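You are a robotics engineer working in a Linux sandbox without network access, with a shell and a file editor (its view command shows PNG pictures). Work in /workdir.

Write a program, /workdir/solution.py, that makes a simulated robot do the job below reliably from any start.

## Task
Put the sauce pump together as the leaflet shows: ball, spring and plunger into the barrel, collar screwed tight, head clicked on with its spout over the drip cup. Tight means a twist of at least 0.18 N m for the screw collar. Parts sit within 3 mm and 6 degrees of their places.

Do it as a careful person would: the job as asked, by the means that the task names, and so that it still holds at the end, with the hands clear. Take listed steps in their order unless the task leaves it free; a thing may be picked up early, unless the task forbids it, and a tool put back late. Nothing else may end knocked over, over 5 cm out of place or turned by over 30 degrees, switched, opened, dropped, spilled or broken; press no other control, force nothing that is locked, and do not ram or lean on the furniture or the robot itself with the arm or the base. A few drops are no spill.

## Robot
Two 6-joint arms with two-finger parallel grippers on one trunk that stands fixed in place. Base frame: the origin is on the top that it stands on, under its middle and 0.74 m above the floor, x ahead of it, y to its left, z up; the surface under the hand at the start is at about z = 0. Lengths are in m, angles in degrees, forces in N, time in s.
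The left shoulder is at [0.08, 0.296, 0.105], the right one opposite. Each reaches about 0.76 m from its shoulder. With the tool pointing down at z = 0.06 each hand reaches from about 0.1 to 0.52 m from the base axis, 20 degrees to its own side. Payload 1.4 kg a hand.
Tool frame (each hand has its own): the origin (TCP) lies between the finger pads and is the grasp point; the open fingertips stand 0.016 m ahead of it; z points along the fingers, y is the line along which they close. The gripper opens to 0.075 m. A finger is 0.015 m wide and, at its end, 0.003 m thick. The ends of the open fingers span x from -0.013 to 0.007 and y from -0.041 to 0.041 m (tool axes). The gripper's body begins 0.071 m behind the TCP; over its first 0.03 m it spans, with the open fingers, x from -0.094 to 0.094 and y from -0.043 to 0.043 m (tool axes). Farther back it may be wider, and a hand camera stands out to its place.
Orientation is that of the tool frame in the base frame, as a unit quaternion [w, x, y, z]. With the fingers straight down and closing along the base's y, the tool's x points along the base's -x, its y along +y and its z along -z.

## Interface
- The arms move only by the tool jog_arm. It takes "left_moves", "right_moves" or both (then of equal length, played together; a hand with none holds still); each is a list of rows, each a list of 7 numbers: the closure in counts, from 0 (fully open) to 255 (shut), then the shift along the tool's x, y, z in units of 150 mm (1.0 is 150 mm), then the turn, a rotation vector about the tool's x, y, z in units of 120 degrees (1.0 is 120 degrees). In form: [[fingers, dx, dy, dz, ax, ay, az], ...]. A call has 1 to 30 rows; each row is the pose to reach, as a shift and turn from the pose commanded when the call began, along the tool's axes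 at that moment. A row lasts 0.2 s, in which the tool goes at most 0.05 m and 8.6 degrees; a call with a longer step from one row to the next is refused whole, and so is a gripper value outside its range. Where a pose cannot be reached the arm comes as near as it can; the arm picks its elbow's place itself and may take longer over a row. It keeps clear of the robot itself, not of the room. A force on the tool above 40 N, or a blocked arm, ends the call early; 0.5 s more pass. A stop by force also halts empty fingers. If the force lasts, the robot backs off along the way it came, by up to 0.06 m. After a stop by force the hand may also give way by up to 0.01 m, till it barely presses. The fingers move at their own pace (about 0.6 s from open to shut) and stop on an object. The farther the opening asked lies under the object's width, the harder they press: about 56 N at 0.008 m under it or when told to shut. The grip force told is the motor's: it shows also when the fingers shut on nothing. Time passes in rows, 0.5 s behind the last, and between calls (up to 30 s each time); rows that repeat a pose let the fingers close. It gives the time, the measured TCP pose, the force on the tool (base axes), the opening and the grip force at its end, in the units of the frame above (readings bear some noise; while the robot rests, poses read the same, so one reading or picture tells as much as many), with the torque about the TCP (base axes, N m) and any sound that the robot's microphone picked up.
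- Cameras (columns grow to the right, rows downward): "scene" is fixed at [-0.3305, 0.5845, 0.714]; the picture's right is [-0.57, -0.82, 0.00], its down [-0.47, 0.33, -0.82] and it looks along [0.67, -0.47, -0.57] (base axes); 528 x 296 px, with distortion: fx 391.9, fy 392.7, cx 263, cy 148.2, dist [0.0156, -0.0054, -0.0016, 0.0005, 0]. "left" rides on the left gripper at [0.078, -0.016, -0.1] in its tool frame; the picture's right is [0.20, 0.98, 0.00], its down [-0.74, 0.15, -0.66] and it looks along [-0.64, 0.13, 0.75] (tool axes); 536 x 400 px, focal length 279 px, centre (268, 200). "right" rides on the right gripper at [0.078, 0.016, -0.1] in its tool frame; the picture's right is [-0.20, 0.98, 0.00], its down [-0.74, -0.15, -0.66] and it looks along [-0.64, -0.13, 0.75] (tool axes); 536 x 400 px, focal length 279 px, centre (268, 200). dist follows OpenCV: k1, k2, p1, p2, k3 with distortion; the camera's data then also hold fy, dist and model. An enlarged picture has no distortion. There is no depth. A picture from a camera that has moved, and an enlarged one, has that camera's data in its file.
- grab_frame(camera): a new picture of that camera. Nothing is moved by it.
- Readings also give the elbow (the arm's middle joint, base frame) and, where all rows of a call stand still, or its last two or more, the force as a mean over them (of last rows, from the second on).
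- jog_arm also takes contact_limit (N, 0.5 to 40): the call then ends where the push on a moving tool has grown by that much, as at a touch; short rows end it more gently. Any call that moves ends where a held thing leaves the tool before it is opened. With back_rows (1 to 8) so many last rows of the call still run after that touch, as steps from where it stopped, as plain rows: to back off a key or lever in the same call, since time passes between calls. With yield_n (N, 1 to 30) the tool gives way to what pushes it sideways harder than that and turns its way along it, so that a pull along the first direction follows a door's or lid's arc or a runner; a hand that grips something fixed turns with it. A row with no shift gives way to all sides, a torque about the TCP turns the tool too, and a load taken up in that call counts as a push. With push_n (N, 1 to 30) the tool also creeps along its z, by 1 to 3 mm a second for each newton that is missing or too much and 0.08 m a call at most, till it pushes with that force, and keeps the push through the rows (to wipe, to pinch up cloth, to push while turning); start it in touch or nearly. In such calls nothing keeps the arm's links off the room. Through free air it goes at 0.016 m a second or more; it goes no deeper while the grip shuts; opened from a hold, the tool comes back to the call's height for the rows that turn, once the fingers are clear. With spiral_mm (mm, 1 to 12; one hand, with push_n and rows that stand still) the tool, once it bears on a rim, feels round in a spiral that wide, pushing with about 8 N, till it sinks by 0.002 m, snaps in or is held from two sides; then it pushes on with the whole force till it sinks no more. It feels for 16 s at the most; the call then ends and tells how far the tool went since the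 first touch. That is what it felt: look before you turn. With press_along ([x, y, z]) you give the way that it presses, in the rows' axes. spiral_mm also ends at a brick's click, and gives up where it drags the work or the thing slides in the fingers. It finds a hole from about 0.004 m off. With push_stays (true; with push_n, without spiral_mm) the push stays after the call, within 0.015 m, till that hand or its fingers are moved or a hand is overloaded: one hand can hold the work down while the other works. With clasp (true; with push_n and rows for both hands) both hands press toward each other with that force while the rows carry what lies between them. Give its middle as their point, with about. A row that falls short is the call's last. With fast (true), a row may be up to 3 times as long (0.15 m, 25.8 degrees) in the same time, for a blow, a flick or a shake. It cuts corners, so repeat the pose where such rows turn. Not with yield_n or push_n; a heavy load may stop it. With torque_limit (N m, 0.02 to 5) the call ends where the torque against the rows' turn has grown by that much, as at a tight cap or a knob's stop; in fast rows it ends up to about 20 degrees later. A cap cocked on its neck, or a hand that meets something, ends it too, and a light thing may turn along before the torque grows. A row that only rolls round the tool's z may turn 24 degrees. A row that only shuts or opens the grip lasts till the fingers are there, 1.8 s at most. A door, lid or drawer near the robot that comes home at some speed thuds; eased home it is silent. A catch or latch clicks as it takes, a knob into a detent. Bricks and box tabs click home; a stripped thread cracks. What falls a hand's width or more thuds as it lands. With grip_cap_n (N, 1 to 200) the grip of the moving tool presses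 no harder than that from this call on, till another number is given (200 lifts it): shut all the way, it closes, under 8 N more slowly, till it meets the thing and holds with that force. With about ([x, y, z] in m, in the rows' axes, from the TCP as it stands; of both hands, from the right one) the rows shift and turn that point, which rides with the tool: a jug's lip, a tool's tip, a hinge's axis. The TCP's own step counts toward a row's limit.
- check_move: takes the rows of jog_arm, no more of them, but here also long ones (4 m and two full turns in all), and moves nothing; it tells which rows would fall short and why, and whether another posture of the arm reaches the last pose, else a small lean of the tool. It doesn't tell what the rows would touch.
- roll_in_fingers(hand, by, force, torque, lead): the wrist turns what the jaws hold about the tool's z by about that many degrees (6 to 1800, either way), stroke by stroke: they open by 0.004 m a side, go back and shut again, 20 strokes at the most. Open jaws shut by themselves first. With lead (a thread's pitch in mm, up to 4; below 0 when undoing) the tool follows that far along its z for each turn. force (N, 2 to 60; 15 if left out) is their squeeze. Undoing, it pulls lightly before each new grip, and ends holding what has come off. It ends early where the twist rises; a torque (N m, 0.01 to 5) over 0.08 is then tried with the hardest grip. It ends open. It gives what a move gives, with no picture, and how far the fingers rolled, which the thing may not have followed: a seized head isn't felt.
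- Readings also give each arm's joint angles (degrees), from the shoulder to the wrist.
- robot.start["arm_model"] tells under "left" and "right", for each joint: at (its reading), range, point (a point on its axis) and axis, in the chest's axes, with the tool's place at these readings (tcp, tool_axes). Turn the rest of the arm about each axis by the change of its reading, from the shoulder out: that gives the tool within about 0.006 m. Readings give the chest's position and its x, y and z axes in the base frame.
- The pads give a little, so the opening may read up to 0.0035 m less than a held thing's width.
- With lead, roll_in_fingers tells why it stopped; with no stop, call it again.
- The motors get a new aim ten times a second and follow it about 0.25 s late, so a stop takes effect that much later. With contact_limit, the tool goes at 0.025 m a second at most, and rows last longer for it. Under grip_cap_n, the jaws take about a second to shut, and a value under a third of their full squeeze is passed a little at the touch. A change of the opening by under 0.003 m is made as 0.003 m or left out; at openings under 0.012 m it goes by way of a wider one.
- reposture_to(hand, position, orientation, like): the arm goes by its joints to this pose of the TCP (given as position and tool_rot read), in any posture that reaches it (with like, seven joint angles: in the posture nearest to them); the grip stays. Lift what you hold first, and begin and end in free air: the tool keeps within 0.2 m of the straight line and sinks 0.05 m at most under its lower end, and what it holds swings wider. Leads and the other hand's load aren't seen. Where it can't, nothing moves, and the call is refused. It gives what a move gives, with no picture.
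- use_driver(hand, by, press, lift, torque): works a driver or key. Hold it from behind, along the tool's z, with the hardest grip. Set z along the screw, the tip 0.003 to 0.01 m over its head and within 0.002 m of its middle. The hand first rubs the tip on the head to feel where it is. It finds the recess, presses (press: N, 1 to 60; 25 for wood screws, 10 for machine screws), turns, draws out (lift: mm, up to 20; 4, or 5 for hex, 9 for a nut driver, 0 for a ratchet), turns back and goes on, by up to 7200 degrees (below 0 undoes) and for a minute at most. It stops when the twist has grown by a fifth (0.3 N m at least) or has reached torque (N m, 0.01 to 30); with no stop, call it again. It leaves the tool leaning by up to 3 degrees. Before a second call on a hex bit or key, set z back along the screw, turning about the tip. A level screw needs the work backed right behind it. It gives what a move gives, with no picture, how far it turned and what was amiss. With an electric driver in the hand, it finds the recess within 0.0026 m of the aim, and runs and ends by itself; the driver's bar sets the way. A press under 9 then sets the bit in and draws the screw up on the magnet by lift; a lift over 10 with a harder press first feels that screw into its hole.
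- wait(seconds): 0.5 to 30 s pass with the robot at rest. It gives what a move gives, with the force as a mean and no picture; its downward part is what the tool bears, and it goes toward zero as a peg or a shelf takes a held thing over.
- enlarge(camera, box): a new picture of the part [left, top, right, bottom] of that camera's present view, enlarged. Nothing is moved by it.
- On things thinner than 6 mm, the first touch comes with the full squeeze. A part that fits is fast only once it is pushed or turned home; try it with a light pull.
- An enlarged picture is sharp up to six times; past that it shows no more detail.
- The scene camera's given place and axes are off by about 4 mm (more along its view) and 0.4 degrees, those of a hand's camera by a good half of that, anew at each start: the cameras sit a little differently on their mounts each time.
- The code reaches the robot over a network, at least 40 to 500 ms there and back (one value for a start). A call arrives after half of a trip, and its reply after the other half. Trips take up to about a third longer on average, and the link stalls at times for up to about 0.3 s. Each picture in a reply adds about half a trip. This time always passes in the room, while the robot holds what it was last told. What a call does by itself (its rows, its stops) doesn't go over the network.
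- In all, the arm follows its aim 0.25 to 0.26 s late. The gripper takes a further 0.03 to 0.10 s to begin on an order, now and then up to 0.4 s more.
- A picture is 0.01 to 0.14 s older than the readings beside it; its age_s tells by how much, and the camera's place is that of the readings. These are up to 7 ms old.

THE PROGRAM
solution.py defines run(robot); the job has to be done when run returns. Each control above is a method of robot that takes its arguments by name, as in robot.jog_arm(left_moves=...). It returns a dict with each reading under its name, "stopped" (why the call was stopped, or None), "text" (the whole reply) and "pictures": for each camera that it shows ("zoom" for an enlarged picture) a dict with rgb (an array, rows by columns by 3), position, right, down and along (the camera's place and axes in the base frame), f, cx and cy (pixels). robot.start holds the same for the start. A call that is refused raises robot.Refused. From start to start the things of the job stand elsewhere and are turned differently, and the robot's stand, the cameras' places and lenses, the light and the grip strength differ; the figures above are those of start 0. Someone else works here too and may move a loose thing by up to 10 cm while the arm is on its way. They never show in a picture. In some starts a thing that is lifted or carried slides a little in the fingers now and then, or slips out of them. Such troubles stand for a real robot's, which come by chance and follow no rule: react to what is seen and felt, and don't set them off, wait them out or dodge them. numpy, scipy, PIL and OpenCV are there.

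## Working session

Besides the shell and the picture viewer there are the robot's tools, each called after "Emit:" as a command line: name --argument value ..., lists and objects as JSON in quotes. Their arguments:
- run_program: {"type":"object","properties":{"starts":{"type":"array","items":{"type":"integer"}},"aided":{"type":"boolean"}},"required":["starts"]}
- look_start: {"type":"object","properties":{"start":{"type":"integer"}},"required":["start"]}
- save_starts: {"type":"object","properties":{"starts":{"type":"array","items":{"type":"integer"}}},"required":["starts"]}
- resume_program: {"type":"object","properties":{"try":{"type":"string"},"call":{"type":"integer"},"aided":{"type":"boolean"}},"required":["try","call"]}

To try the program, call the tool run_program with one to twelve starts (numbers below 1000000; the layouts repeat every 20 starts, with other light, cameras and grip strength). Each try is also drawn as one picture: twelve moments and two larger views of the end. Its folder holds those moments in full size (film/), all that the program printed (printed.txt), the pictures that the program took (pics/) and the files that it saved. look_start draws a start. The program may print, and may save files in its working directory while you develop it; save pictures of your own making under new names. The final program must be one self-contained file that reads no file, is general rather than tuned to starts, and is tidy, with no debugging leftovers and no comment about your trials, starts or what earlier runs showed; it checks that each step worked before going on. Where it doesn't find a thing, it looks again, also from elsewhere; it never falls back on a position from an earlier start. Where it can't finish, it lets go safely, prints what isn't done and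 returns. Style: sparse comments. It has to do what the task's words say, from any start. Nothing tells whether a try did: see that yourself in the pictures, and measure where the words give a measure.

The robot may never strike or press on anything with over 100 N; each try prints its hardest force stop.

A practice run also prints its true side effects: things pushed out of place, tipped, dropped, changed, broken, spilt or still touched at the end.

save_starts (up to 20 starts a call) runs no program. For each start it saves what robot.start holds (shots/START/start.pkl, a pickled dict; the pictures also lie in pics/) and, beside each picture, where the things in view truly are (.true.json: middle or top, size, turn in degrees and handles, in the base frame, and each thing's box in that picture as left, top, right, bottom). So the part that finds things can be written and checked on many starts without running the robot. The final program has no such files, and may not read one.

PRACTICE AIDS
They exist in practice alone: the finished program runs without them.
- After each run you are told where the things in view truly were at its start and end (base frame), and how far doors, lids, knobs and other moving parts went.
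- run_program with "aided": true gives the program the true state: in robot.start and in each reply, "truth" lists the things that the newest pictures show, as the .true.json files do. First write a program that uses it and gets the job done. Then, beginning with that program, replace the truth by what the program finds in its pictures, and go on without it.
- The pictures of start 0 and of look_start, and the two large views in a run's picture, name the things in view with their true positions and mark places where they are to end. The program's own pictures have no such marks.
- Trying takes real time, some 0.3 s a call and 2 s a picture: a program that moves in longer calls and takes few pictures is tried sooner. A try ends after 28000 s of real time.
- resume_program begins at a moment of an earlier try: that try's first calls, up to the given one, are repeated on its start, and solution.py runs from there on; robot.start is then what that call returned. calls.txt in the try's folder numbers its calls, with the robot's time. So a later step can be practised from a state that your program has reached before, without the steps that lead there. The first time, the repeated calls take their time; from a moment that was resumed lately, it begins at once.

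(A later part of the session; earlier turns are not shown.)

```bash
cd /workdir && ls && python3 -c "import solution; print('ok')" && wc -l solution.py && diff bak/final_16of16.py solution.py; mkdir -p bak/r036 && cp -r src solution.py bak/r036/
```

```text
af.py
bak
base.py
build.py
dev.py
e1.py
e10.py
e2.py
e3.py
e4.py
e5.py
e6.py
e7.py
e8.py
e9.py
ed.py
fin.py
fin2.py
fm.py
kin.py
lg.py
mont.py
mv.py
old
pf.py
pics
pl.py
pm.py
replay.py
runs
sheet.py
shots
solution.py
src
st.py
start0
tr.py
u1.py
u10.py
u11.py
u12.py
u13.py
u14.py
u15.py
u16.py
u17.py
u18.py
u19.py
u2.py
u20.py
u21.py
u22.py
u23.py
u24.py
u25.py
u26.py
u27.py
u28.py
u29.py
u3.py
u30.py
u31.py
u32.py
u33.py
u34.py
u35.py
u36.py
u37.py
u38.py
u39.py
u4.py
u40.py
u41.py
u42.py
u43.py
u44.py
u45.py
u46.py
u47.py
u48.py
u49.py
u5.py
u50.py
u51.py
u52.py
u53.py
u54.py
u55.py
u56.py
u57.py
u58.py
u59.py
u6.py
u60.py
u61.py
u62.py
u63.py
u64.py
u65.py
u66.py
u67.py
u68.py
u69.py
u7.py
u70.py
u8.py
u9.py
v
vis0.py
x1.py
x2.py
x3.py
x4.py
x5.py
x6.py
x7.py
x_dev.py
ok
2221 solution.py
1226c1226
<     def relax(self):
---
>     def relax(self, rows=2):
1228c1228
<         self.send([self.q.copy()] * 2)
---
>         self.send([self.q.copy()] * rows)
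1789c1789,1792
<         self.back_off(arm, name, retreat(name, arm.tool()))
---
>         inside = arm.width < handling.width - 4 * MM
>         if inside:
>             arm.fingers(0)
>         self.back_off(arm, name, raised(arm.tool(), STANDOFF) if inside else retreat(name, arm.tool()))
2151c2154
<                 arm.relax()
---
>                 arm.relax(12)  # Fingers that have lost a part take their time to shut.
2214c2217
<     except (Setback, robot.Refused) as trouble:
---
>     except Exception as trouble:  # Whatever went wrong, the hands have to get clear.
```

Emit:
run_program --starts '[124,125,126,127,128,129,130,131]' --aided false

```text
start 124: the program ran to its end; ended at 1152 s after 680 calls; force stops 0; side effects: none; picture: runs/036_start124/film.png
truly, at the start (base frame, m): sauce pump jar middle [0.242, -0.048, 0.054], turned -89.0 degrees; square pump lid middle [0.189, 0.174, 0.025], turned 82.0 degrees; pump barrel middle [0.319, 0.113, 0.069], turned -157.0 degrees; valve ball middle [0.397, -0.245, 0.027], turned -96.0 degrees; pump spring middle [0.464, -0.399, 0.011], turned -93.0 degrees; pump plunger middle [0.375, 0.182, 0.078], turned -90.0 degrees; portion ring middle [0.437, -0.181, 0.015], turned -27.0 degrees; drip cup middle [0.25, -0.19, 0.024], turned -96.0 degrees; screw collar middle [0.37, -0.182, 0.027], turned -40.0 degrees; spout head middle [0.288, -0.279, 0.022], turned -96.0 degrees; right pump board middle [0.318, -0.237, 0.016], turned -96.0 degrees; sauce pump leaflet middle [0.563, 0.241, 0.133], turned -87.0 degrees; left pump board middle [0.315, 0.14, 0.02], turned -90.0 degrees; napkin middle [0.399, -0.629, 0.021], its own corners [[0.52, -0.615, 0.001], [0.462, -0.696, 0.001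], [0.266, -0.647, 0.001], [0.421, -0.535, 0.015]], 26% lying open
truly, at the end (base frame, m): sauce pump jar middle [0.242, -0.048, 0.054], turned -89.0 degrees; square pump lid middle [0.28, -0.047, 0.117], turned 91.0 degrees; pump barrel middle [0.28, -0.047, 0.088], turned -172.0 degrees; valve ball middle [0.28, -0.047, 0.042], turned -58.0 degrees; pump spring middle [0.28, -0.046, 0.07], turned -27.0 degrees; pump plunger middle [0.28, -0.047, 0.157], turned -136.0 degrees; portion ring middle [0.28, -0.047, 0.161], turned 3.0 degrees; drip cup middle [0.177, -0.05, 0.021], turned -123.0 degrees; screw collar middle [0.28, -0.047, 0.137], turned -18.0 degrees; spout head middle [0.236, -0.047, 0.212], turned -90.0 degrees; right pump board middle [0.318, -0.238, 0.016], turned -96.0 degrees; left pump board middle [0.315, 0.14, 0.02], turned -90.0 degrees; sauce pump leaflet middle [0.563, 0.241, 0.133], turned -87.0 degrees; napkin middle [0.399, -0.629, 0.021], its own corners [[0.52, -0.615, 0.001], [0.462, -0.696, 0.001], [0.266, -0.647, 0.001], [0.421, -0.535, 0.015]], 26% lying open
The pump is together.

start 125: the program ran to its end; ended at 1650 s after 797 calls; force stops 0; side effects: none; picture: runs/036_start125/film.png
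truly, at the start (base frame, m): sauce pump jar middle [0.207, 0.05, 0.054], turned -95.0 degrees; square pump lid middle [0.197, 0.212, 0.026], turned -110.0 degrees; pump barrel middle [0.355, 0.387, 0.017], turned 173.0 degrees; valve ball middle [0.395, -0.14, 0.027], turned -90.0 degrees; pump spring middle [0.424, -0.078, 0.039], turned -52.0 degrees; pump plunger middle [0.378, 0.278, 0.078], turned -93.0 degrees; portion ring middle [0.408, -0.233, 0.012], turned 75.0 degrees; drip cup middle [0.191, -0.086, 0.022], turned -19.0 degrees; screw collar middle [0.331, -0.165, 0.027], turned -8.0 degrees; spout head middle [0.221, -0.176, 0.016], turned 77.0 degrees; left pump board middle [0.316, 0.239, 0.02], turned -93.0 degrees; sauce pump leaflet middle [0.586, 0.308, 0.133], turned -85.0 degrees; right pump board middle [0.315, -0.14, 0.016], turned -90.0 degrees; napkin middle [0.399, -0.529, 0.021], its own corners [[0.52, -0.515, 0.001], [0.462, -0.596, 0.001], [0.266, -0.547, 0.001], [0.421, -0.435, 0.015]], 26% lying open
truly, at the end (base frame, m): sauce pump jar middle [0.207, 0.05, 0.054], turned -95.0 degrees; square pump lid middle [0.245, 0.047, 0.117], turned 175.0 degrees; pump barrel middle [0.245, 0.047, 0.088], turned -18.0 degrees; valve ball middle [0.245, 0.047, 0.042], turned -90.0 degrees; pump spring middle [0.244, 0.047, 0.07], turned -16.0 degrees; pump plunger middle [0.244, 0.047, 0.157], turned -141.0 degrees; portion ring middle [0.244, 0.047, 0.161], turned -150.0 degrees; drip cup middle [0.143, 0.055, 0.021], turned -158.0 degrees; screw collar middle [0.245, 0.047, 0.137], turned -8.0 degrees; spout head middle [0.198, 0.05, 0.211], turned -95.0 degrees; left pump board middle [0.316, 0.239, 0.02], turned -93.0 degrees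; right pump board middle [0.315, -0.14, 0.016], turned -90.0 degrees; napkin middle [0.399, -0.529, 0.021], its own corners [[0.52, -0.515, 0.001], [0.462, -0.596, 0.001], [0.266, -0.547, 0.001], [0.421, -0.435, 0.015]], 26% lying open; sauce pump leaflet middle [0.586, 0.308, 0.133], turned -85.0 degrees
Setback: the left arm fell short: stopped in row 12 (left hand): the held thing left the tool; the commanded pose is now the measured one
Setback: the barrel is not where it was
The pump is together.

start 126: the program ran to its end; ended at 1220 s after 681 calls; force stops 0; side effects: none; picture: runs/036_start126/film.png
truly, at the start (base frame, m): sauce pump jar middle [0.304, 0.016, 0.054], turned -91.0 degrees; square pump lid middle [0.252, 0.227, 0.026], turned -98.0 degrees; pump barrel middle [0.392, 0.337, 0.017], turned -4.0 degrees; valve ball middle [0.399, -0.207, 0.027], turned -90.0 degrees; pump spring middle [0.44, -0.091, 0.03], turned 168.0 degrees; pump plunger middle [0.355, 0.229, 0.078], turned -92.0 degrees; portion ring middle [0.388, -0.267, 0.015], turned -166.0 degrees; drip cup middle [0.247, -0.167, 0.024], turned -90.0 degrees; screw collar middle [0.324, -0.165, 0.027], turned -90.0 degrees; spout head middle [0.294, -0.252, 0.022], turned -90.0 degrees; sauce pump leaflet middle [0.546, 0.295, 0.133], turned -87.0 degrees; right pump board middle [0.319, -0.207, 0.016], turned -90.0 degrees; left pump board middle [0.293, 0.189, 0.02], turned -92.0 degrees; napkin middle [0.399, -0.579, 0.021], its own corners [[0.52, -0.565, 0.001], [0.462, -0.646, 0.001], [0.266, -0.597, 0.001], [0.421, -0.485, 0.015]], 26% lying open
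truly, at the end (base frame, m): sauce pump jar middle [0.304, 0.016, 0.054], turned -91.0 degrees; square pump lid middle [0.342, 0.016, 0.117], turned -91.0 degrees; pump barrel middle [0.342, 0.016, 0.088], turned -119.0 degrees; valve ball middle [0.342, 0.016, 0.042], turned -98.0 degrees; pump spring middle [0.342, 0.016, 0.07], turned -172.0 degrees; portion ring middle [0.342, 0.015, 0.161], turned -134.0 degrees; drip cup middle [0.241, 0.017, 0.021], turned -76.0 degrees; screw collar middle [0.342, 0.016, 0.137], turned -85.0 degrees; spout head middle [0.298, 0.017, 0.212], turned -91.0 degrees; left pump board middle [0.293, 0.189, 0.02], turned -92.0 degrees; right pump board middle [0.319, -0.207, 0.016], turned -90.0 degrees; sauce pump leaflet middle [0.546, 0.295, 0.133], turned -87.0 degrees; napkin middle [0.399, -0.579, 0.021], its own corners [[0.52, -0.565, 0.001], [0.462, -0.646, 0.001], [0.266, -0.597, 0.001], [0.421, -0.485, 0.015]], 26% lying open
The pump is together.

start 127: the program ran to its end; ended at 1258 s after 680 calls; force stops 0; side effects: none; picture: runs/036_start127/film.png
truly, at the start (base frame, m): sauce pump jar middle [0.214, -0.012, 0.054], turned 87.0 degrees; square pump lid middle [0.188, 0.138, 0.025], turned -12.0 degrees; pump barrel middle [0.331, 0.145, 0.071], turned -92.0 degrees; pump spring middle [0.391, -0.287, 0.03], turned 175.0 degrees; pump plunger middle [0.335, 0.229, 0.078], turned -92.0 degrees; portion ring middle [0.319, -0.285, 0.011], turned 126.0 degrees; drip cup middle [0.177, -0.154, 0.024], turned 116.0 degrees; screw collar middle [0.27, -0.148, 0.027], turned -90.0 degrees; spout head middle [0.24, -0.235, 0.022], turned -90.0 degrees; sauce pump leaflet middle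 [0.529, 0.255, 0.133], turned -90.0 degrees; left pump board middle [0.273, 0.19, 0.02], turned -92.0 degrees; right pump board middle [0.265, -0.19, 0.016], turned -90.0 degrees; napkin middle [0.349, -0.579, 0.021], its own corners [[0.47, -0.565, 0.001], [0.412, -0.646, 0.001], [0.216, -0.597, 0.001], [0.371, -0.485, 0.015]], 26% lying open
truly, at the end (base frame, m): sauce pump jar middle [0.214, -0.012, 0.054], turned 87.0 degrees; square pump lid middle [0.176, -0.009, 0.117], turned -4.0 degrees; pump barrel middle [0.177, -0.009, 0.088], turned -125.0 degrees; valve ball middle [0.177, -0.009, 0.042], turned 31.0 degrees; pump spring middle [0.177, -0.009, 0.07], turned -120.0 degrees; portion ring middle [0.176, -0.009, 0.161], turned -120.0 degrees; drip cup middle [0.277, -0.015, 0.021], turned 174.0 degrees; screw collar middle [0.176, -0.009, 0.137], turned -61.0 degrees; spout head middle [0.221, -0.012, 0.212], turned 86.0 degrees; left pump board middle [0.273, 0.19, 0.02], turned -92.0 degrees; right pump board middle [0.265, -0.19, 0.016], turned -90.0 degrees; sauce pump leaflet middle [0.529, 0.255, 0.133], turned -90.0 degrees; napkin middle [0.349, -0.579, 0.021], its own corners [[0.47, -0.565, 0.001], [0.412, -0.646, 0.001], [0.216, -0.597, 0.001], [0.371, -0.485, 0.015]], 26% lying open
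The pump is together.

start 128: the program ran to its end; ended at 1307 s after 700 calls; force stops 0; side effects: none; picture: runs/036_start128/film.png
truly, at the start (base frame, m): sauce pump jar middle [0.319, -0.059, 0.054], turned -93.0 degrees; square pump lid middle [0.196, 0.108, 0.025], turned 146.0 degrees; pump barrel middle [0.401, 0.29, 0.017], turned 10.0 degrees; valve ball middle [0.395, -0.24, 0.027], turned -90.0 degrees; pump spring middle [0.415, -0.187, 0.039], turned 134.0 degrees; pump plunger middle [0.375, 0.182, 0.078], turned -90.0 degrees; portion ring middle [0.426, -0.318, 0.015], turned 1.0 degrees; drip cup middle [0.243, -0.2, 0.024], turned -90.0 degrees; screw collar middle [0.32, -0.198, 0.027], turned -90.0 degrees; spout head middle [0.293, -0.311, 0.016], turned 142.0 degrees; right pump board middle [0.315, -0.24, 0.016], turned -90.0 degrees; left pump board middle [0.315, 0.14, 0.02], turned -90.0 degrees; sauce pump leaflet middle [0.582, 0.183, 0.133], turned -83.0 degrees; napkin middle [0.399, -0.629, 0.021], its own corners [[0.52, -0.615, 0.001], [0.462, -0.696, 0.001], [0.266, -0.647, 0.001], [0.421, -0.535, 0.015]], 26% lying open
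truly, at the end (base frame, m): sauce pump jar middle [0.318, -0.059, 0.054], turned -93.0 degrees; square pump lid middle [0.356, -0.061, 0.117], turned 86.0 degrees; pump barrel middle [0.356, -0.06, 0.088], turned -51.0 degrees; valve ball middle [0.356, -0.06, 0.042], turned -49.0 degrees; pump spring middle [0.356, -0.061, 0.07], turned 161.0 degrees; pump plunger middle [0.355, -0.061, 0.157], turned -110.0 degrees; portion ring middle [0.356, -0.061, 0.161], turned 50.0 degrees; drip cup middle [0.254, -0.056, 0.021], turned -84.0 degrees; screw collar middle [0.356, -0.061, 0.137], turned -87.0 degrees; spout head middle [0.309, -0.057, 0.211], turned -94.0 degrees; right pump board middle [0.315, -0.24, 0.016], turned -90.0 degrees; left pump board middle [0.315, 0.14, 0.02], turned -90.0 degrees; sauce pump leaflet middle [0.582, 0.183, 0.133], turned -83.0 degrees; napkin middle [0.399, -0.629, 0.021], its own corners [[0.52, -0.615, 0.001], [0.462, -0.696, 0.001], [0.266, -0.647, 0.001], [0.421, -0.535, 0.015]], 26% lying open
The pump is together.

start 129: the program ran to its end; ended at 1333 s after 686 calls; force stops 0; side effects: none; picture: runs/036_start129/film.png
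truly, at the start (base frame, m): sauce pump jar middle [0.269, 0.049, 0.054], turned -91.0 degrees; square pump lid middle [0.189, 0.212, 0.026], turned -162.0 degrees; pump barrel middle [0.365, 0.21, 0.069], turned -161.0 degrees; valve ball middle [0.345, -0.14, 0.027], turned -90.0 degrees; pump spring middle [0.346, -0.189, 0.039], turned -13.0 degrees; pump plunger middle [0.324, 0.273, 0.078], turned -92.0 degrees; portion ring middle [0.386, -0.126, 0.012], turned 159.0 degrees; drip cup middle [0.175, -0.09, 0.024], turned 76.0 degrees; screw collar middle [0.27, -0.098, 0.027], turned -90.0 degrees; spout head middle [0.266, -0.21, 0.016], turned 148.0 degrees; sauce pump leaflet middle [0.545, 0.353, 0.133], turned -90.0 degrees; left pump board middle [0.263, 0.233, 0.02], turned -92.0 degrees; right pump board middle [0.265, -0.14, 0.016], turned -90.0 degrees; napkin middle [0.349, -0.529, 0.021], its own corners [[0.47, -0.515, 0.001], [0.412, -0.596, 0.001], [0.216, -0.547, 0.001], [0.371, -0.435, 0.015]], 26% lying open
truly, at the end (base frame, m): sauce pump jar middle [0.269, 0.049, 0.054], turned -91.0 degrees; square pump lid middle [0.307, 0.048, 0.117], turned 178.0 degrees; pump barrel middle [0.307, 0.049, 0.088], turned 169.0 degrees; valve ball middle [0.307, 0.049, 0.042], turned 176.0 degrees; pump spring middle [0.306, 0.049, 0.07], turned 25.0 degrees; portion ring middle [0.306, 0.049, 0.161], turned -139.0 degrees; drip cup middle [0.205, 0.051, 0.021], turned 99.0 degrees; screw collar middle [0.307, 0.048, 0.137], turned -92.0 degrees; spout head middle [0.261, 0.05, 0.211], turned -91.0 degrees; left pump board middle [0.263, 0.233, 0.02], turned -92.0 degrees; right pump board middle [0.265, -0.14, 0.016], turned -90.0 degrees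; napkin middle [0.349, -0.529, 0.021], its own corners [[0.47, -0.515, 0.001], [0.412, -0.596, 0.001], [0.216, -0.547, 0.001], [0.371, -0.435, 0.015]], 26% lying open; sauce pump leaflet middle [0.545, 0.353, 0.133], turned -90.0 degrees
The pump is together.

start 130: the program ran to its end; ended at 1208 s after 688 calls; force stops 0; side effects: none; picture: runs/036_start130/film.png
truly, at the start (base frame, m): sauce pump jar middle [0.289, 0.132, 0.054], turned -90.0 degrees; square pump lid middle [0.189, 0.379, 0.026], turned -170.0 degrees; pump barrel middle [0.36, 0.226, 0.061], turned -86.0 degrees; valve ball middle [0.343, -0.039, 0.027], turned -89.0 degrees; pump spring middle [0.366, 0.011, 0.039], turned -93.0 degrees; pump plunger middle [0.325, 0.382, 0.078], turned -90.0 degrees; portion ring middle [0.142, -0.086, 0.012], turned 112.0 degrees; drip cup middle [0.14, -0.014, 0.022], turned 32.0 degrees; screw collar middle [0.285, 0.004, 0.027], turned -175.0 degrees; spout head middle [0.239, -0.086, 0.022], turned -89.0 degrees; left pump board middle [0.265, 0.34, 0.02], turned -90.0 degrees; napkin middle [0.349, -0.429, 0.021], its own corners [[0.47, -0.415, 0.001], [0.412, -0.496, 0.001], [0.216, -0.447, 0.001], [0.371, -0.335, 0.015]], 26% lying open; sauce pump leaflet middle [0.53, 0.41, 0.133], turned -94.0 degrees; right pump board middle [0.263, -0.041, 0.016], turned -89.0 degrees
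truly, at the end (base frame, m): sauce pump jar middle [0.289, 0.132, 0.054], turned -90.0 degrees; square pump lid middle [0.327, 0.132, 0.117], turned 89.0 degrees; pump barrel middle [0.327, 0.132, 0.088], turned -40.0 degrees; valve ball middle [0.327, 0.132, 0.042], turned -141.0 degrees; pump spring middle [0.327, 0.132, 0.07], turned -103.0 degrees; pump plunger middle [0.327, 0.132, 0.157], turned -136.0 degrees; portion ring middle [0.327, 0.132, 0.161], turned -110.0 degrees; drip cup middle [0.226, 0.132, 0.021], turned -45.0 degrees; screw collar middle [0.327, 0.132, 0.137], turned 179.0 degrees; spout head middle [0.283, 0.132, 0.212], turned -90.0 degrees; left pump board middle [0.265, 0.34, 0.02], turned -90.0 degrees; napkin middle [0.349, -0.429, 0.021], its own corners [[0.47, -0.415, 0.001], [0.412, -0.496, 0.001], [0.216, -0.447, 0.001], [0.371, -0.335, 0.015]], 26% lying open; sauce pump leaflet middle [0.53, 0.41, 0.133], turned -94.0 degrees; right pump board middle [0.263, -0.041, 0.016], turned -89.0 degrees
The pump is together.

start 131: the program ran to its end; ended at 1326 s after 737 calls; force stops 0; side effects: none; picture: runs/036_start131/film.png
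truly, at the start (base frame, m): sauce pump jar middle [0.317, 0.022, 0.054], turned -92.0 degrees; square pump lid middle [0.229, 0.184, 0.026], turned -84.0 degrees; pump barrel middle [0.417, 0.162, 0.069], turned -108.0 degrees; valve ball middle [0.408, -0.203, 0.027], turned -92.0 degrees; pump spring middle [0.37, -0.161, 0.039], turned 164.0 degrees; pump plunger middle [0.375, 0.232, 0.078], turned -90.0 degrees; portion ring middle [0.43, -0.273, 0.015], turned 14.0 degrees; drip cup middle [0.236, -0.153, 0.024], turned -4.0 degrees; screw collar middle [0.342, -0.283, 0.027], turned 46.0 degrees; spout head middle [0.228, -0.263, 0.013], turned 50.0 degrees; left pump board middle [0.315, 0.19, 0.02], turned -90.0 degrees; right pump board middle [0.328, -0.199, 0.016], turned -92.0 degrees; sauce pump leaflet middle [0.579, 0.254, 0.133], turned -85.0 degrees; napkin middle [0.399, -0.579, 0.021], its own corners [[0.52, -0.565, 0.001], [0.462, -0.646, 0.001], [0.266, -0.597, 0.001], [0.421, -0.485, 0.015]], 26% lying open
truly, at the end (base frame, m): sauce pump jar middle [0.317, 0.022, 0.054], turned -92.0 degrees; square pump lid middle [0.355, 0.021, 0.117], turned -93.0 degrees; pump barrel middle [0.354, 0.021, 0.088], turned -126.0 degrees; valve ball middle [0.354, 0.021, 0.042], turned -68.0 degrees; pump spring middle [0.354, 0.02, 0.07], turned 168.0 degrees; portion ring middle [0.355, 0.02, 0.161], turned 55.0 degrees; drip cup middle [0.254, 0.025, 0.021], turned 16.0 degrees; screw collar middle [0.355, 0.021, 0.137], turned 79.0 degrees; spout head middle [0.31, 0.022, 0.212], turned -92.0 degrees; left pump board middle [0.315, 0.19, 0.02], turned -90.0 degrees; right pump board middle [0.328, -0.199, 0.016], turned -92.0 degrees;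 napkin middle [0.399, -0.579, 0.021], its own corners [[0.52, -0.565, 0.001], [0.462, -0.646, 0.001], [0.266, -0.597, 0.001], [0.421, -0.485, 0.015]], 26% lying open; sauce pump leaflet middle [0.579, 0.254, 0.133], turned -85.0 degrees
The pump is together.
```

```bash
cd /workdir && cat fin.py fin2.py && python3 fin.py '036_*'
```

```text
import cv2,glob,sys,os,numpy as np
ims=[]
for run in sorted(glob.glob(f'runs/{sys.argv[1]}')):
    fs=sorted((f for f in glob.glob(run+'/pics/*.png') if 'zoom' not in f),key=lambda f:int(os.path.basename(f).split('_')[0]))
    for f in fs[-4:-2]:
        im=cv2.resize(cv2.imread(f),(400,300),interpolation=cv2.INTER_AREA)[::-1,::-1].copy(); cv2.putText(im,run[-3:]+' '+f.split('/')[-1][:-4],(5,20),0,.6,(0,255,255),2); ims.append(im)
while len(ims)%4: ims.append(ims[0]*0)
cv2.imwrite('v/a.png',np.vstack([np.hstack(ims[i:i+4]) for i in range(0,len(ims),4)]))
import cv2,glob,sys,os,numpy as np
ims=[]
for run in sys.argv[1:]:
    fs=sorted((f for f in glob.glob(f'runs/{run}/pics/*.png') if 'zoom' not in f),key=lambda f:int(os.path.basename(f).split('_')[0]))
    for f in fs[-2:]:
        im=cv2.imread(f)[::-1,::-1].copy(); cv2.putText(im,run[-3:]+' '+f.split('/')[-1][:-4],(5,20),0,.6,(0,255,255),2); ims.append(im)
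cv2.imwrite('v/a.png',np.vstack([np.hstack(ims[i:i+2]) for i in range(0,len(ims),2)]))
```

View /workdir/v/a.png

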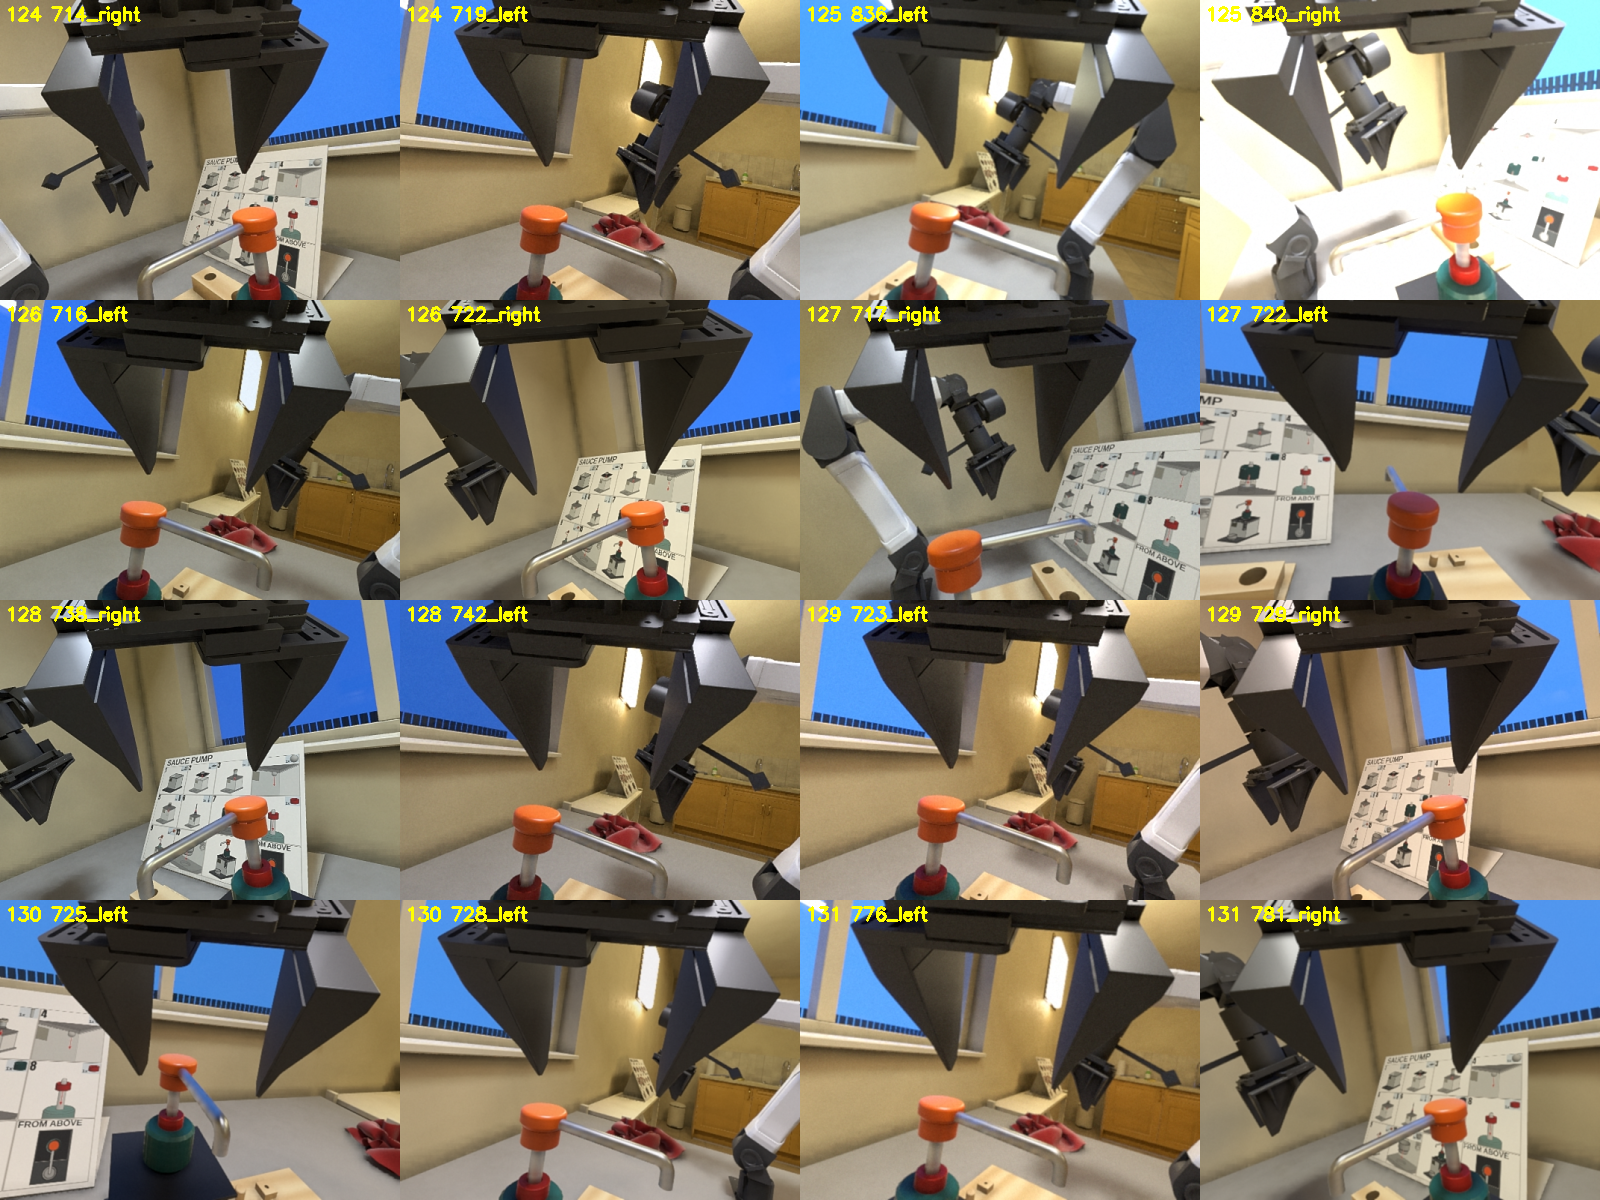

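Emit:
run_program --starts '[132,133,134,135,136,137,138,139]' --aided false

```text
start 132: the program ran to its end; ended at 1060 s after 678 calls; force stops 0; side effects: none; picture: runs/037_start132/film.png
truly, at the start (base frame, m): sauce pump jar middle [0.255, 0.0, 0.054], turned -90.0 degrees; square pump lid middle [0.191, 0.157, 0.026], turned 150.0 degrees; pump barrel middle [0.325, 0.148, 0.071], turned -90.0 degrees; valve ball middle [0.345, -0.19, 0.027], turned -90.0 degrees; pump spring middle [0.393, -0.101, 0.03], turned -52.0 degrees; pump plunger middle [0.325, 0.232, 0.078], turned -90.0 degrees; portion ring middle [0.376, -0.267, 0.015], turned 65.0 degrees; drip cup middle [0.156, -0.129, 0.024], turned -155.0 degrees; screw collar middle [0.312, -0.132, 0.027], turned 30.0 degrees; spout head middle [0.226, -0.26, 0.016], turned -155.0 degrees; sauce pump leaflet middle [0.533, 0.299, 0.133], turned -92.0 degrees; left pump board middle [0.265, 0.19, 0.02], turned -90.0 degrees; right pump board middle [0.265, -0.19, 0.016], turned -90.0 degrees; napkin middle [0.349, -0.579, 0.021], its own corners [[0.47, -0.565, 0.001], [0.412, -0.646, 0.001], [0.216, -0.597, 0.001], [0.371, -0.485, 0.015]], 26% lying open
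truly, at the end (base frame, m): sauce pump jar middle [0.255, 0.0, 0.054], turned -90.0 degrees; square pump lid middle [0.293, 0.0, 0.117], turned 180.0 degrees; pump barrel middle [0.293, 0.001, 0.088], turned -105.0 degrees; valve ball middle [0.293, 0.001, 0.042], turned -106.0 degrees; pump spring middle [0.292, 0.001, 0.07], turned -32.0 degrees; pump plunger middle [0.293, 0.001, 0.157], turned -122.0 degrees; portion ring middle [0.293, 0.0, 0.161], turned 111.0 degrees; drip cup middle [0.191, -0.001, 0.021], turned -127.0 degrees; screw collar middle [0.293, 0.0, 0.137], turned 33.0 degrees; spout head middle [0.248, 0.001, 0.212], turned -90.0 degrees; left pump board middle [0.265, 0.19, 0.02], turned -90.0 degrees; right pump board middle [0.265, -0.19, 0.016], turned -90.0 degrees; sauce pump leaflet middle [0.533, 0.299, 0.133], turned -92.0 degrees; napkin middle [0.349, -0.579, 0.021], its own corners [[0.47, -0.565, 0.001], [0.412, -0.646, 0.001], [0.216, -0.597, 0.001], [0.371, -0.485, 0.015]], 26% lying open
The pump is together.

start 133: the program ran to its end; ended at 1173 s after 686 calls; force stops 0; side effects: none; picture: runs/037_start133/film.png
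truly, at the start (base frame, m): sauce pump jar middle [0.308, 0.053, 0.054], turned -89.0 degrees; square pump lid middle [0.225, 0.214, 0.026], turned 46.0 degrees; pump barrel middle [0.377, 0.202, 0.071], turned -89.0 degrees; valve ball middle [0.395, -0.14, 0.027], turned -90.0 degrees; pump spring middle [0.295, -0.132, 0.039], turned -116.0 degrees; pump plunger middle [0.375, 0.286, 0.078], turned -89.0 degrees; portion ring middle [0.437, -0.137, 0.012], turned -93.0 degrees; drip cup middle [0.243, -0.1, 0.024], turned -90.0 degrees; screw collar middle [0.406, -0.234, 0.025], turned 48.0 degrees; spout head middle [0.29, -0.185, 0.022], turned -90.0 degrees; left pump board middle [0.316, 0.242, 0.02], turned -89.0 degrees; sauce pump leaflet middle [0.581, 0.319, 0.133], turned -94.0 degrees; right pump board middle [0.315, -0.14, 0.016], turned -90.0 degrees; napkin middle [0.399, -0.529, 0.021], its own corners [[0.52, -0.515, 0.001], [0.462, -0.596, 0.001], [0.266, -0.547, 0.001], [0.421, -0.435, 0.015]], 26% lying open
truly, at the end (base frame, m): sauce pump jar middle [0.308, 0.053, 0.054], turned -89.0 degrees; square pump lid middle [0.346, 0.053, 0.117], turned 0.0 degrees; pump barrel middle [0.346, 0.054, 0.088], turned -120.0 degrees; valve ball middle [0.346, 0.054, 0.042], turned -57.0 degrees; pump spring middle [0.345, 0.054, 0.07], turned -96.0 degrees; portion ring middle [0.345, 0.053, 0.161], turned -61.0 degrees; drip cup middle [0.244, 0.051, 0.021], turned -79.0 degrees; screw collar middle [0.346, 0.053, 0.137], turned 99.0 degrees; spout head middle [0.299, 0.055, 0.212], turned -90.0 degrees; left pump board middle [0.316, 0.242, 0.02], turned -89.0 degrees; right pump board middle [0.315, -0.14, 0.016], turned -90.0 degrees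; napkin middle [0.399, -0.529, 0.021], its own corners [[0.52, -0.515, 0.001], [0.462, -0.596, 0.001], [0.266, -0.547, 0.001], [0.421, -0.435, 0.015]], 26% lying open; sauce pump leaflet middle [0.581, 0.319, 0.133], turned -94.0 degrees
The pump is together.

start 134: the program ran to its end; ended at 2085 s after 1064 calls; force stops 0; side effects: none; picture: runs/037_start134/film.png
truly, at the start (base frame, m): sauce pump jar middle [0.28, 0.048, 0.054], turned 100.0 degrees; square pump lid middle [0.247, 0.28, 0.026], turned -36.0 degrees; pump barrel middle [0.408, 0.31, 0.069], turned 99.0 degrees; valve ball middle [0.395, -0.14, 0.027], turned -90.0 degrees; pump spring middle [0.469, -0.124, 0.011], turned 94.0 degrees; pump plunger middle [0.366, 0.294, 0.078], turned -84.0 degrees; portion ring middle [0.373, -0.083, 0.015], turned -108.0 degrees; drip cup middle [0.222, -0.102, 0.024], turned 93.0 degrees; screw collar middle [0.308, -0.111, 0.027], turned -68.0 degrees; spout head middle [0.29, -0.185, 0.022], turned -90.0 degrees; left pump board middle [0.311, 0.245, 0.02], turned -84.0 degrees; sauce pump leaflet middle [0.551, 0.302, 0.133], turned -90.0 degrees; right pump board middle [0.315, -0.14, 0.016], turned -90.0 degrees; napkin middle [0.399, -0.529, 0.021], its own corners [[0.52, -0.515, 0.001], [0.462, -0.596, 0.001], [0.266, -0.547, 0.001], [0.421, -0.435, 0.015]], 26% lying open
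truly, at the end (base frame, m): sauce pump jar middle [0.28, 0.048, 0.054], turned 100.0 degrees; square pump lid middle [0.242, 0.042, 0.117], turned -79.0 degrees; pump barrel middle [0.242, 0.042, 0.088], turned 50.0 degrees; valve ball middle [0.242, 0.042, 0.042], turned 46.0 degrees; pump spring middle [0.243, 0.043, 0.07], turned 47.0 degrees; pump plunger middle [0.243, 0.042, 0.157], turned -125.0 degrees; portion ring middle [0.242, 0.042, 0.161], turned -25.0 degrees; drip cup middle [0.343, 0.06, 0.021], turned -69.0 degrees; screw collar middle [0.242, 0.042, 0.137], turned -41.0 degrees; spout head middle [0.286, 0.053, 0.212], turned 103.0 degrees; left pump board middle [0.314, 0.245, 0.019], turned -83.0 degrees; right pump board middle [0.304, -0.144, 0.016], turned -89.0 degrees; napkin middle [0.399, -0.529, 0.021], its own corners [[0.52, -0.515, 0.001], [0.462, -0.596, 0.001], [0.266, -0.547, 0.001], [0.421, -0.435, 0.015]], 26% lying open; sauce pump leaflet middle [0.551, 0.302, 0.133], turned -90.0 degrees
Setback: the fingers do not hold the ring
Setback: the fingers do not get round the ring
Setback: the fingers do not get round the ring
Setback: the fingers do not get round the ring
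Setback: no grasp serves for the cup
Setback: the cup does not go in
The pump is together.

start 135: the program ran to its end; ended at 1404 s after 773 calls; force stops 0; side effects: none; picture: runs/037_start135/film.png
truly, at the start (base frame, m): sauce pump jar middle [0.253, 0.103, 0.054], turned 93.0 degrees; square pump lid middle [0.236, 0.311, 0.026], turned 28.0 degrees; pump barrel middle [0.292, 0.428, 0.017], turned -166.0 degrees; pump spring middle [0.413, -0.054, 0.039], turned -13.0 degrees; pump plunger middle [0.375, 0.323, 0.078], turned -92.0 degrees; portion ring middle [0.198, -0.003, 0.011], turned 60.0 degrees; drip cup middle [0.218, -0.07, 0.024], turned -10.0 degrees; screw collar middle [0.322, -0.036, 0.027], turned 83.0 degrees; spout head middle [0.29, -0.135, 0.022], turned -90.0 degrees; left pump board middle [0.314, 0.282, 0.02], turned -92.0 degrees; sauce pump leaflet middle [0.568, 0.396, 0.133], turned -85.0 degrees; napkin middle [0.399, -0.479, 0.021], its own corners [[0.52, -0.465, 0.001], [0.462, -0.546, 0.001], [0.266, -0.497, 0.001], [0.421, -0.385, 0.015]], 26% lying open; right pump board middle [0.315, -0.09, 0.016], turned -90.0 degrees
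truly, at the end (base frame, m): sauce pump jar middle [0.253, 0.103, 0.054], turned 93.0 degrees; square pump lid middle [0.214, 0.101, 0.117], turned 3.0 degrees; pump barrel middle [0.215, 0.101, 0.088], turned 9.0 degrees; valve ball middle [0.215, 0.101, 0.042], turned -114.0 degrees; pump spring middle [0.214, 0.101, 0.07], turned -23.0 degrees; pump plunger middle [0.215, 0.101, 0.157], turned -152.0 degrees; drip cup middle [0.317, 0.107, 0.021], turned 70.0 degrees; screw collar middle [0.214, 0.101, 0.137], turned 94.0 degrees; spout head middle [0.259, 0.103, 0.212], turned 92.0 degrees; left pump board middle [0.314, 0.282, 0.02], turned -92.0 degrees; napkin middle [0.399, -0.479, 0.021], its own corners [[0.52, -0.465, 0.001], [0.462, -0.546, 0.001], [0.266, -0.497, 0.001], [0.421, -0.385, 0.015]], 26% lying open; right pump board middle [0.315, -0.09, 0.016], turned -90.0 degrees; sauce pump leaflet middle [0.568, 0.396, 0.133], turned -85.0 degrees
Setback: the collar is not where it was
The pump is together.

start 136: the program ran to its end; ended at 1083 s after 707 calls; force stops 0; side effects: none; picture: runs/037_start136/film.png
truly, at the start (base frame, m): sauce pump jar middle [0.276, 0.095, 0.054], turned -91.0 degrees; square pump lid middle [0.21, 0.269, 0.026], turned -133.0 degrees; pump barrel middle [0.371, 0.186, 0.062], turned 111.0 degrees; pump spring middle [0.294, -0.188, 0.03], turned 77.0 degrees; pump plunger middle [0.317, 0.34, 0.078], turned -89.0 degrees; portion ring middle [0.37, -0.146, 0.015], turned -116.0 degrees; drip cup middle [0.193, -0.05, 0.024], turned -90.0 degrees; screw collar middle [0.273, -0.033, 0.027], turned -175.0 degrees; spout head middle [0.24, -0.135, 0.022], turned -90.0 degrees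; left pump board middle [0.258, 0.296, 0.02], turned -89.0 degrees; sauce pump leaflet middle [0.531, 0.396, 0.133], turned -84.0 degrees; napkin middle [0.349, -0.479, 0.021], its own corners [[0.47, -0.465, 0.001], [0.412, -0.546, 0.001], [0.216, -0.497, 0.001], [0.371, -0.385, 0.015]], 26% lying open; right pump board middle [0.265, -0.09, 0.016], turned -90.0 degrees
truly, at the end (base frame, m): sauce pump jar middle [0.276, 0.095, 0.054], turned -91.0 degrees; square pump lid middle [0.314, 0.094, 0.117], turned 178.0 degrees; pump barrel middle [0.313, 0.095, 0.088], turned 153.0 degrees; pump spring middle [0.313, 0.095, 0.07], turned 141.0 degrees; pump plunger middle [0.313, 0.095, 0.157], turned -136.0 degrees; portion ring middle [0.314, 0.095, 0.161], turned -104.0 degrees; drip cup middle [0.213, 0.097, 0.021], turned -105.0 degrees; screw collar middle [0.314, 0.094, 0.137], turned -170.0 degrees; spout head middle [0.268, 0.097, 0.211], turned -92.0 degrees; left pump board middle [0.258, 0.297, 0.02], turned -88.0 degrees; napkin middle [0.349, -0.479, 0.021], its own corners [[0.47, -0.465, 0.001], [0.412, -0.546, 0.001], [0.216, -0.497, 0.001], [0.371, -0.385, 0.015]], 26% lying open; right pump board middle [0.265, -0.09, 0.016], turned -90.0 degrees; sauce pump leaflet middle [0.531, 0.396, 0.133], turned -84.0 degrees
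The pump is together.

start 137: the program ran to its end; ended at 2906 s after 1410 calls; force stops 0; side effects: none; picture: runs/037_start137/film.png
truly, at the start (base frame, m): sauce pump jar middle [0.236, 0.044, 0.054], turned -94.0 degrees; square pump lid middle [0.207, 0.215, 0.026], turned 97.0 degrees; pump barrel middle [0.327, 0.195, 0.071], turned -92.0 degrees; pump plunger middle [0.329, 0.279, 0.078], turned -92.0 degrees; portion ring middle [0.393, -0.222, 0.006], turned -33.0 degrees; drip cup middle [0.166, -0.115, 0.024], turned -169.0 degrees; spout head middle [0.24, -0.185, 0.022], turned -90.0 degrees; sauce pump leaflet middle [0.512, 0.333, 0.133], turned -87.0 degrees; left pump board middle [0.268, 0.239, 0.02], turned -92.0 degrees; right pump board middle [0.265, -0.14, 0.016], turned -90.0 degrees; napkin middle [0.349, -0.529, 0.021], its own corners [[0.47, -0.515, 0.001], [0.412, -0.596, 0.001], [0.216, -0.547, 0.001], [0.371, -0.435, 0.015]], 26% lying open
truly, at the end (base frame, m): sauce pump jar middle [0.236, 0.044, 0.054], turned -94.0 degrees; square pump lid middle [0.396, 0.092, 0.051], turned -63.0 degrees; pump barrel middle [0.391, 0.101, 0.044], turned 64.0 degrees; valve ball middle [0.376, 0.131, 0.017], turned -161.0 degrees; pump spring middle [0.385, 0.114, 0.033], turned 38.0 degrees; pump plunger middle [0.418, 0.049, 0.08], turned 150.0 degrees; portion ring middle [0.393, -0.222, 0.006], turned -33.0 degrees; drip cup middle [0.166, -0.115, 0.024], turned -170.0 degrees; screw collar middle [0.289, -0.096, 0.027], turned -98.0 degrees; spout head middle [0.24, -0.185, 0.022], turned -90.0 degrees; left pump board middle [0.268, 0.239, 0.02], turned -92.0 degrees; right pump board middle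 [0.265, -0.14, 0.016], turned -90.0 degrees; sauce pump leaflet middle [0.512, 0.333, 0.133], turned -87.0 degrees; napkin middle [0.349, -0.529, 0.021], its own corners [[0.47, -0.515, 0.001], [0.412, -0.596, 0.001], [0.216, -0.547, 0.001], [0.371, -0.435, 0.015]], 26% lying open
Setback: the plunger has shifted in the fingers
Setback: the left arm fell short: stopped in row 24 (left hand): the held thing left the tool; the commanded pose is now the measured one
Setback: the plunger is nowhere to be seen
Setback: the plunger is nowhere to be seen
Setback: the plunger is nowhere to be seen
Setback: the plunger is nowhere to be seen
Giving up: the plunger could not be put in its place
Not done: plunger, collar, ring, head, cup

start 138: the program ran to its end; ended at 1508 s after 785 calls; force stops 0; side effects: none; picture: runs/037_start138/film.png
truly, at the start (base frame, m): sauce pump jar middle [0.25, 0.14, 0.054], turned -83.0 degrees; square pump lid middle [0.187, 0.345, 0.026], turned 171.0 degrees; pump barrel middle [0.325, 0.299, 0.071], turned -91.0 degrees; pump spring middle [0.417, 0.062, 0.011], turned -80.0 degrees; pump plunger middle [0.325, 0.382, 0.078], turned -90.0 degrees; portion ring middle [0.366, -0.138, 0.006], turned -120.0 degrees; drip cup middle [0.19, 0.009, 0.024], turned 6.0 degrees; spout head middle [0.24, -0.085, 0.022], turned -90.0 degrees; left pump board middle [0.266, 0.34, 0.02], turned -90.0 degrees; napkin middle [0.349, -0.429, 0.021], its own corners [[0.47, -0.415, 0.001], [0.412, -0.496, 0.001], [0.216, -0.447, 0.001], [0.371, -0.335, 0.015]], 26% lying open; sauce pump leaflet middle [0.501, 0.443, 0.133], turned -88.0 degrees; right pump board middle [0.265, -0.04, 0.016], turned -90.0 degrees
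truly, at the end (base frame, m): sauce pump jar middle [0.25, 0.14, 0.054], turned -83.0 degrees; square pump lid middle [0.287, 0.145, 0.117], turned 97.0 degrees; pump barrel middle [0.287, 0.146, 0.088], turned -111.0 degrees; valve ball middle [0.287, 0.146, 0.042], turned -5.0 degrees; pump spring middle [0.288, 0.147, 0.07], turned 139.0 degrees; pump plunger middle [0.287, 0.146, 0.157], turned -143.0 degrees; portion ring middle [0.288, 0.146, 0.161], turned -68.0 degrees; drip cup middle [0.187, 0.132, 0.021], turned 43.0 degrees; screw collar middle [0.287, 0.145, 0.137], turned -75.0 degrees; spout head middle [0.243, 0.14, 0.212], turned -83.0 degrees; left pump board middle [0.266, 0.34, 0.02], turned -90.0 degrees; napkin middle [0.349, -0.429, 0.021], its own corners [[0.47, -0.415, 0.001], [0.412, -0.496, 0.001], [0.216, -0.447, 0.001], [0.371, -0.335, 0.015]], 26% lying open; sauce pump leaflet middle [0.501, 0.443, 0.133], turned -88.0 degrees; right pump board middle [0.265, -0.04, 0.016], turned -90.0 degrees
Setback: the left arm fell short: stopped in row 11 (left hand): the held thing left the tool; the commanded pose is now the measured one
Setback: the left arm fell short: stopped in row 12 (left hand): the held thing left the tool; the commanded pose is now the measured one
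Setback: the spring is not where it was
Setback: no grasp serves for the spring
Setback: no grasp serves for the spring
The pump is together.

start 139: the program ran to its end; ended at 1336 s after 702 calls; force stops 0; side effects: none; picture: runs/037_start139/film.png
truly, at the start (base frame, m): sauce pump jar middle [0.263, 0.068, 0.054], turned -92.0 degrees; square pump lid middle [0.222, 0.263, 0.026], turned 92.0 degrees; pump barrel middle [0.364, 0.256, 0.069], turned -158.0 degrees; pump spring middle [0.352, -0.042, 0.03], turned -111.0 degrees; pump plunger middle [0.312, 0.305, 0.078], turned -77.0 degrees; portion ring middle [0.307, -0.233, 0.012], turned -90.0 degrees; drip cup middle [0.139, -0.055, 0.021], turned -88.0 degrees; screw collar middle [0.27, -0.098, 0.027], turned -90.0 degrees; spout head middle [0.24, -0.185, 0.022], turned -90.0 degrees; sauce pump leaflet middle [0.518, 0.281, 0.133], turned -94.0 degrees; left pump board middle [0.257, 0.256, 0.02], turned -83.0 degrees; right pump board middle [0.265, -0.14, 0.016], turned -90.0 degrees; napkin middle [0.349, -0.529, 0.021], its own corners [[0.47, -0.515, 0.001], [0.412, -0.596, 0.001], [0.216, -0.547, 0.001], [0.371, -0.435, 0.015]], 26% lying open
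truly, at the end (base frame, m): sauce pump jar middle [0.263, 0.068, 0.054], turned -92.0 degrees; square pump lid middle [0.301, 0.067, 0.117], turned -2.0 degrees; pump barrel middle [0.301, 0.068, 0.088], turned 173.0 degrees; valve ball middle [0.301, 0.068, 0.042], turned -108.0 degrees; pump spring middle [0.301, 0.068, 0.07], turned -89.0 degrees; pump plunger middle [0.302, 0.067, 0.157], turned -131.0 degrees; portion ring middle [0.301, 0.067, 0.161], turned 16.0 degrees; drip cup middle [0.199, 0.069, 0.021], turned -15.0 degrees; screw collar middle [0.301, 0.067, 0.137], turned -87.0 degrees; spout head middle [0.257, 0.069, 0.212], turned -92.0 degrees; left pump board middle [0.257, 0.256, 0.02], turned -83.0 degrees; right pump board middle [0.265, -0.14, 0.016], turned -90.0 degrees; sauce pump leaflet middle [0.518, 0.281, 0.133], turned -94.0 degrees; napkin middle [0.349, -0.529, 0.021], its own corners [[0.47, -0.515, 0.001], [0.412, -0.596, 0.001], [0.216, -0.547, 0.001], [0.371, -0.435, 0.015]], 26% lying open
The pump is together.
```

```bash
cd /workdir && cmp solution.py bak/r036/solution.py && echo same && ls runs/037_start137 && cat runs/037_start137/printed.txt && cat pm.py && wc -l runs/037_start137/calls.txt && grep -n -i "left the tool" runs/037_start137/calls.txt | cut -c1-200
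```

```text
same
calls.txt
film
film.png
pics
printed.txt
solution.py
Setback: the plunger has shifted in the fingers
Setback: the left arm fell short: stopped in row 24 (left hand): the held thing left the tool; the commanded pose is now the measured one
Setback: the plunger is nowhere to be seen
Setback: the plunger is nowhere to be seen
Setback: the plunger is nowhere to be seen
Setback: the plunger is nowhere to be seen
Giving up: the plunger could not be put in its place
Not done: plunger, collar, ring, head, cup
import cv2,glob,sys,os,numpy as np
run=sys.argv[1]; fs={int(os.path.basename(f).split('_')[0]):f for f in glob.glob(f'runs/{run}/pics/*.png')}; ims=[]
for a in sys.argv[2:]:
    i=min(fs,key=lambda k:abs(k-int(a))); im=cv2.resize(cv2.imread(fs[i]),(400,300))[::-1,::-1].copy(); cv2.putText(im,fs[i].split('/')[-1],(5,20),0,.6,(0,255,255),2); ims.append(im)
while len(ims)%4: ims.append(ims[0]*0)
cv2.imwrite('v/a.png',np.vstack([np.hstack(ims[i:i+4]) for i in range(0,len(ims),4)]))
1410 runs/037_start137/calls.txt
```

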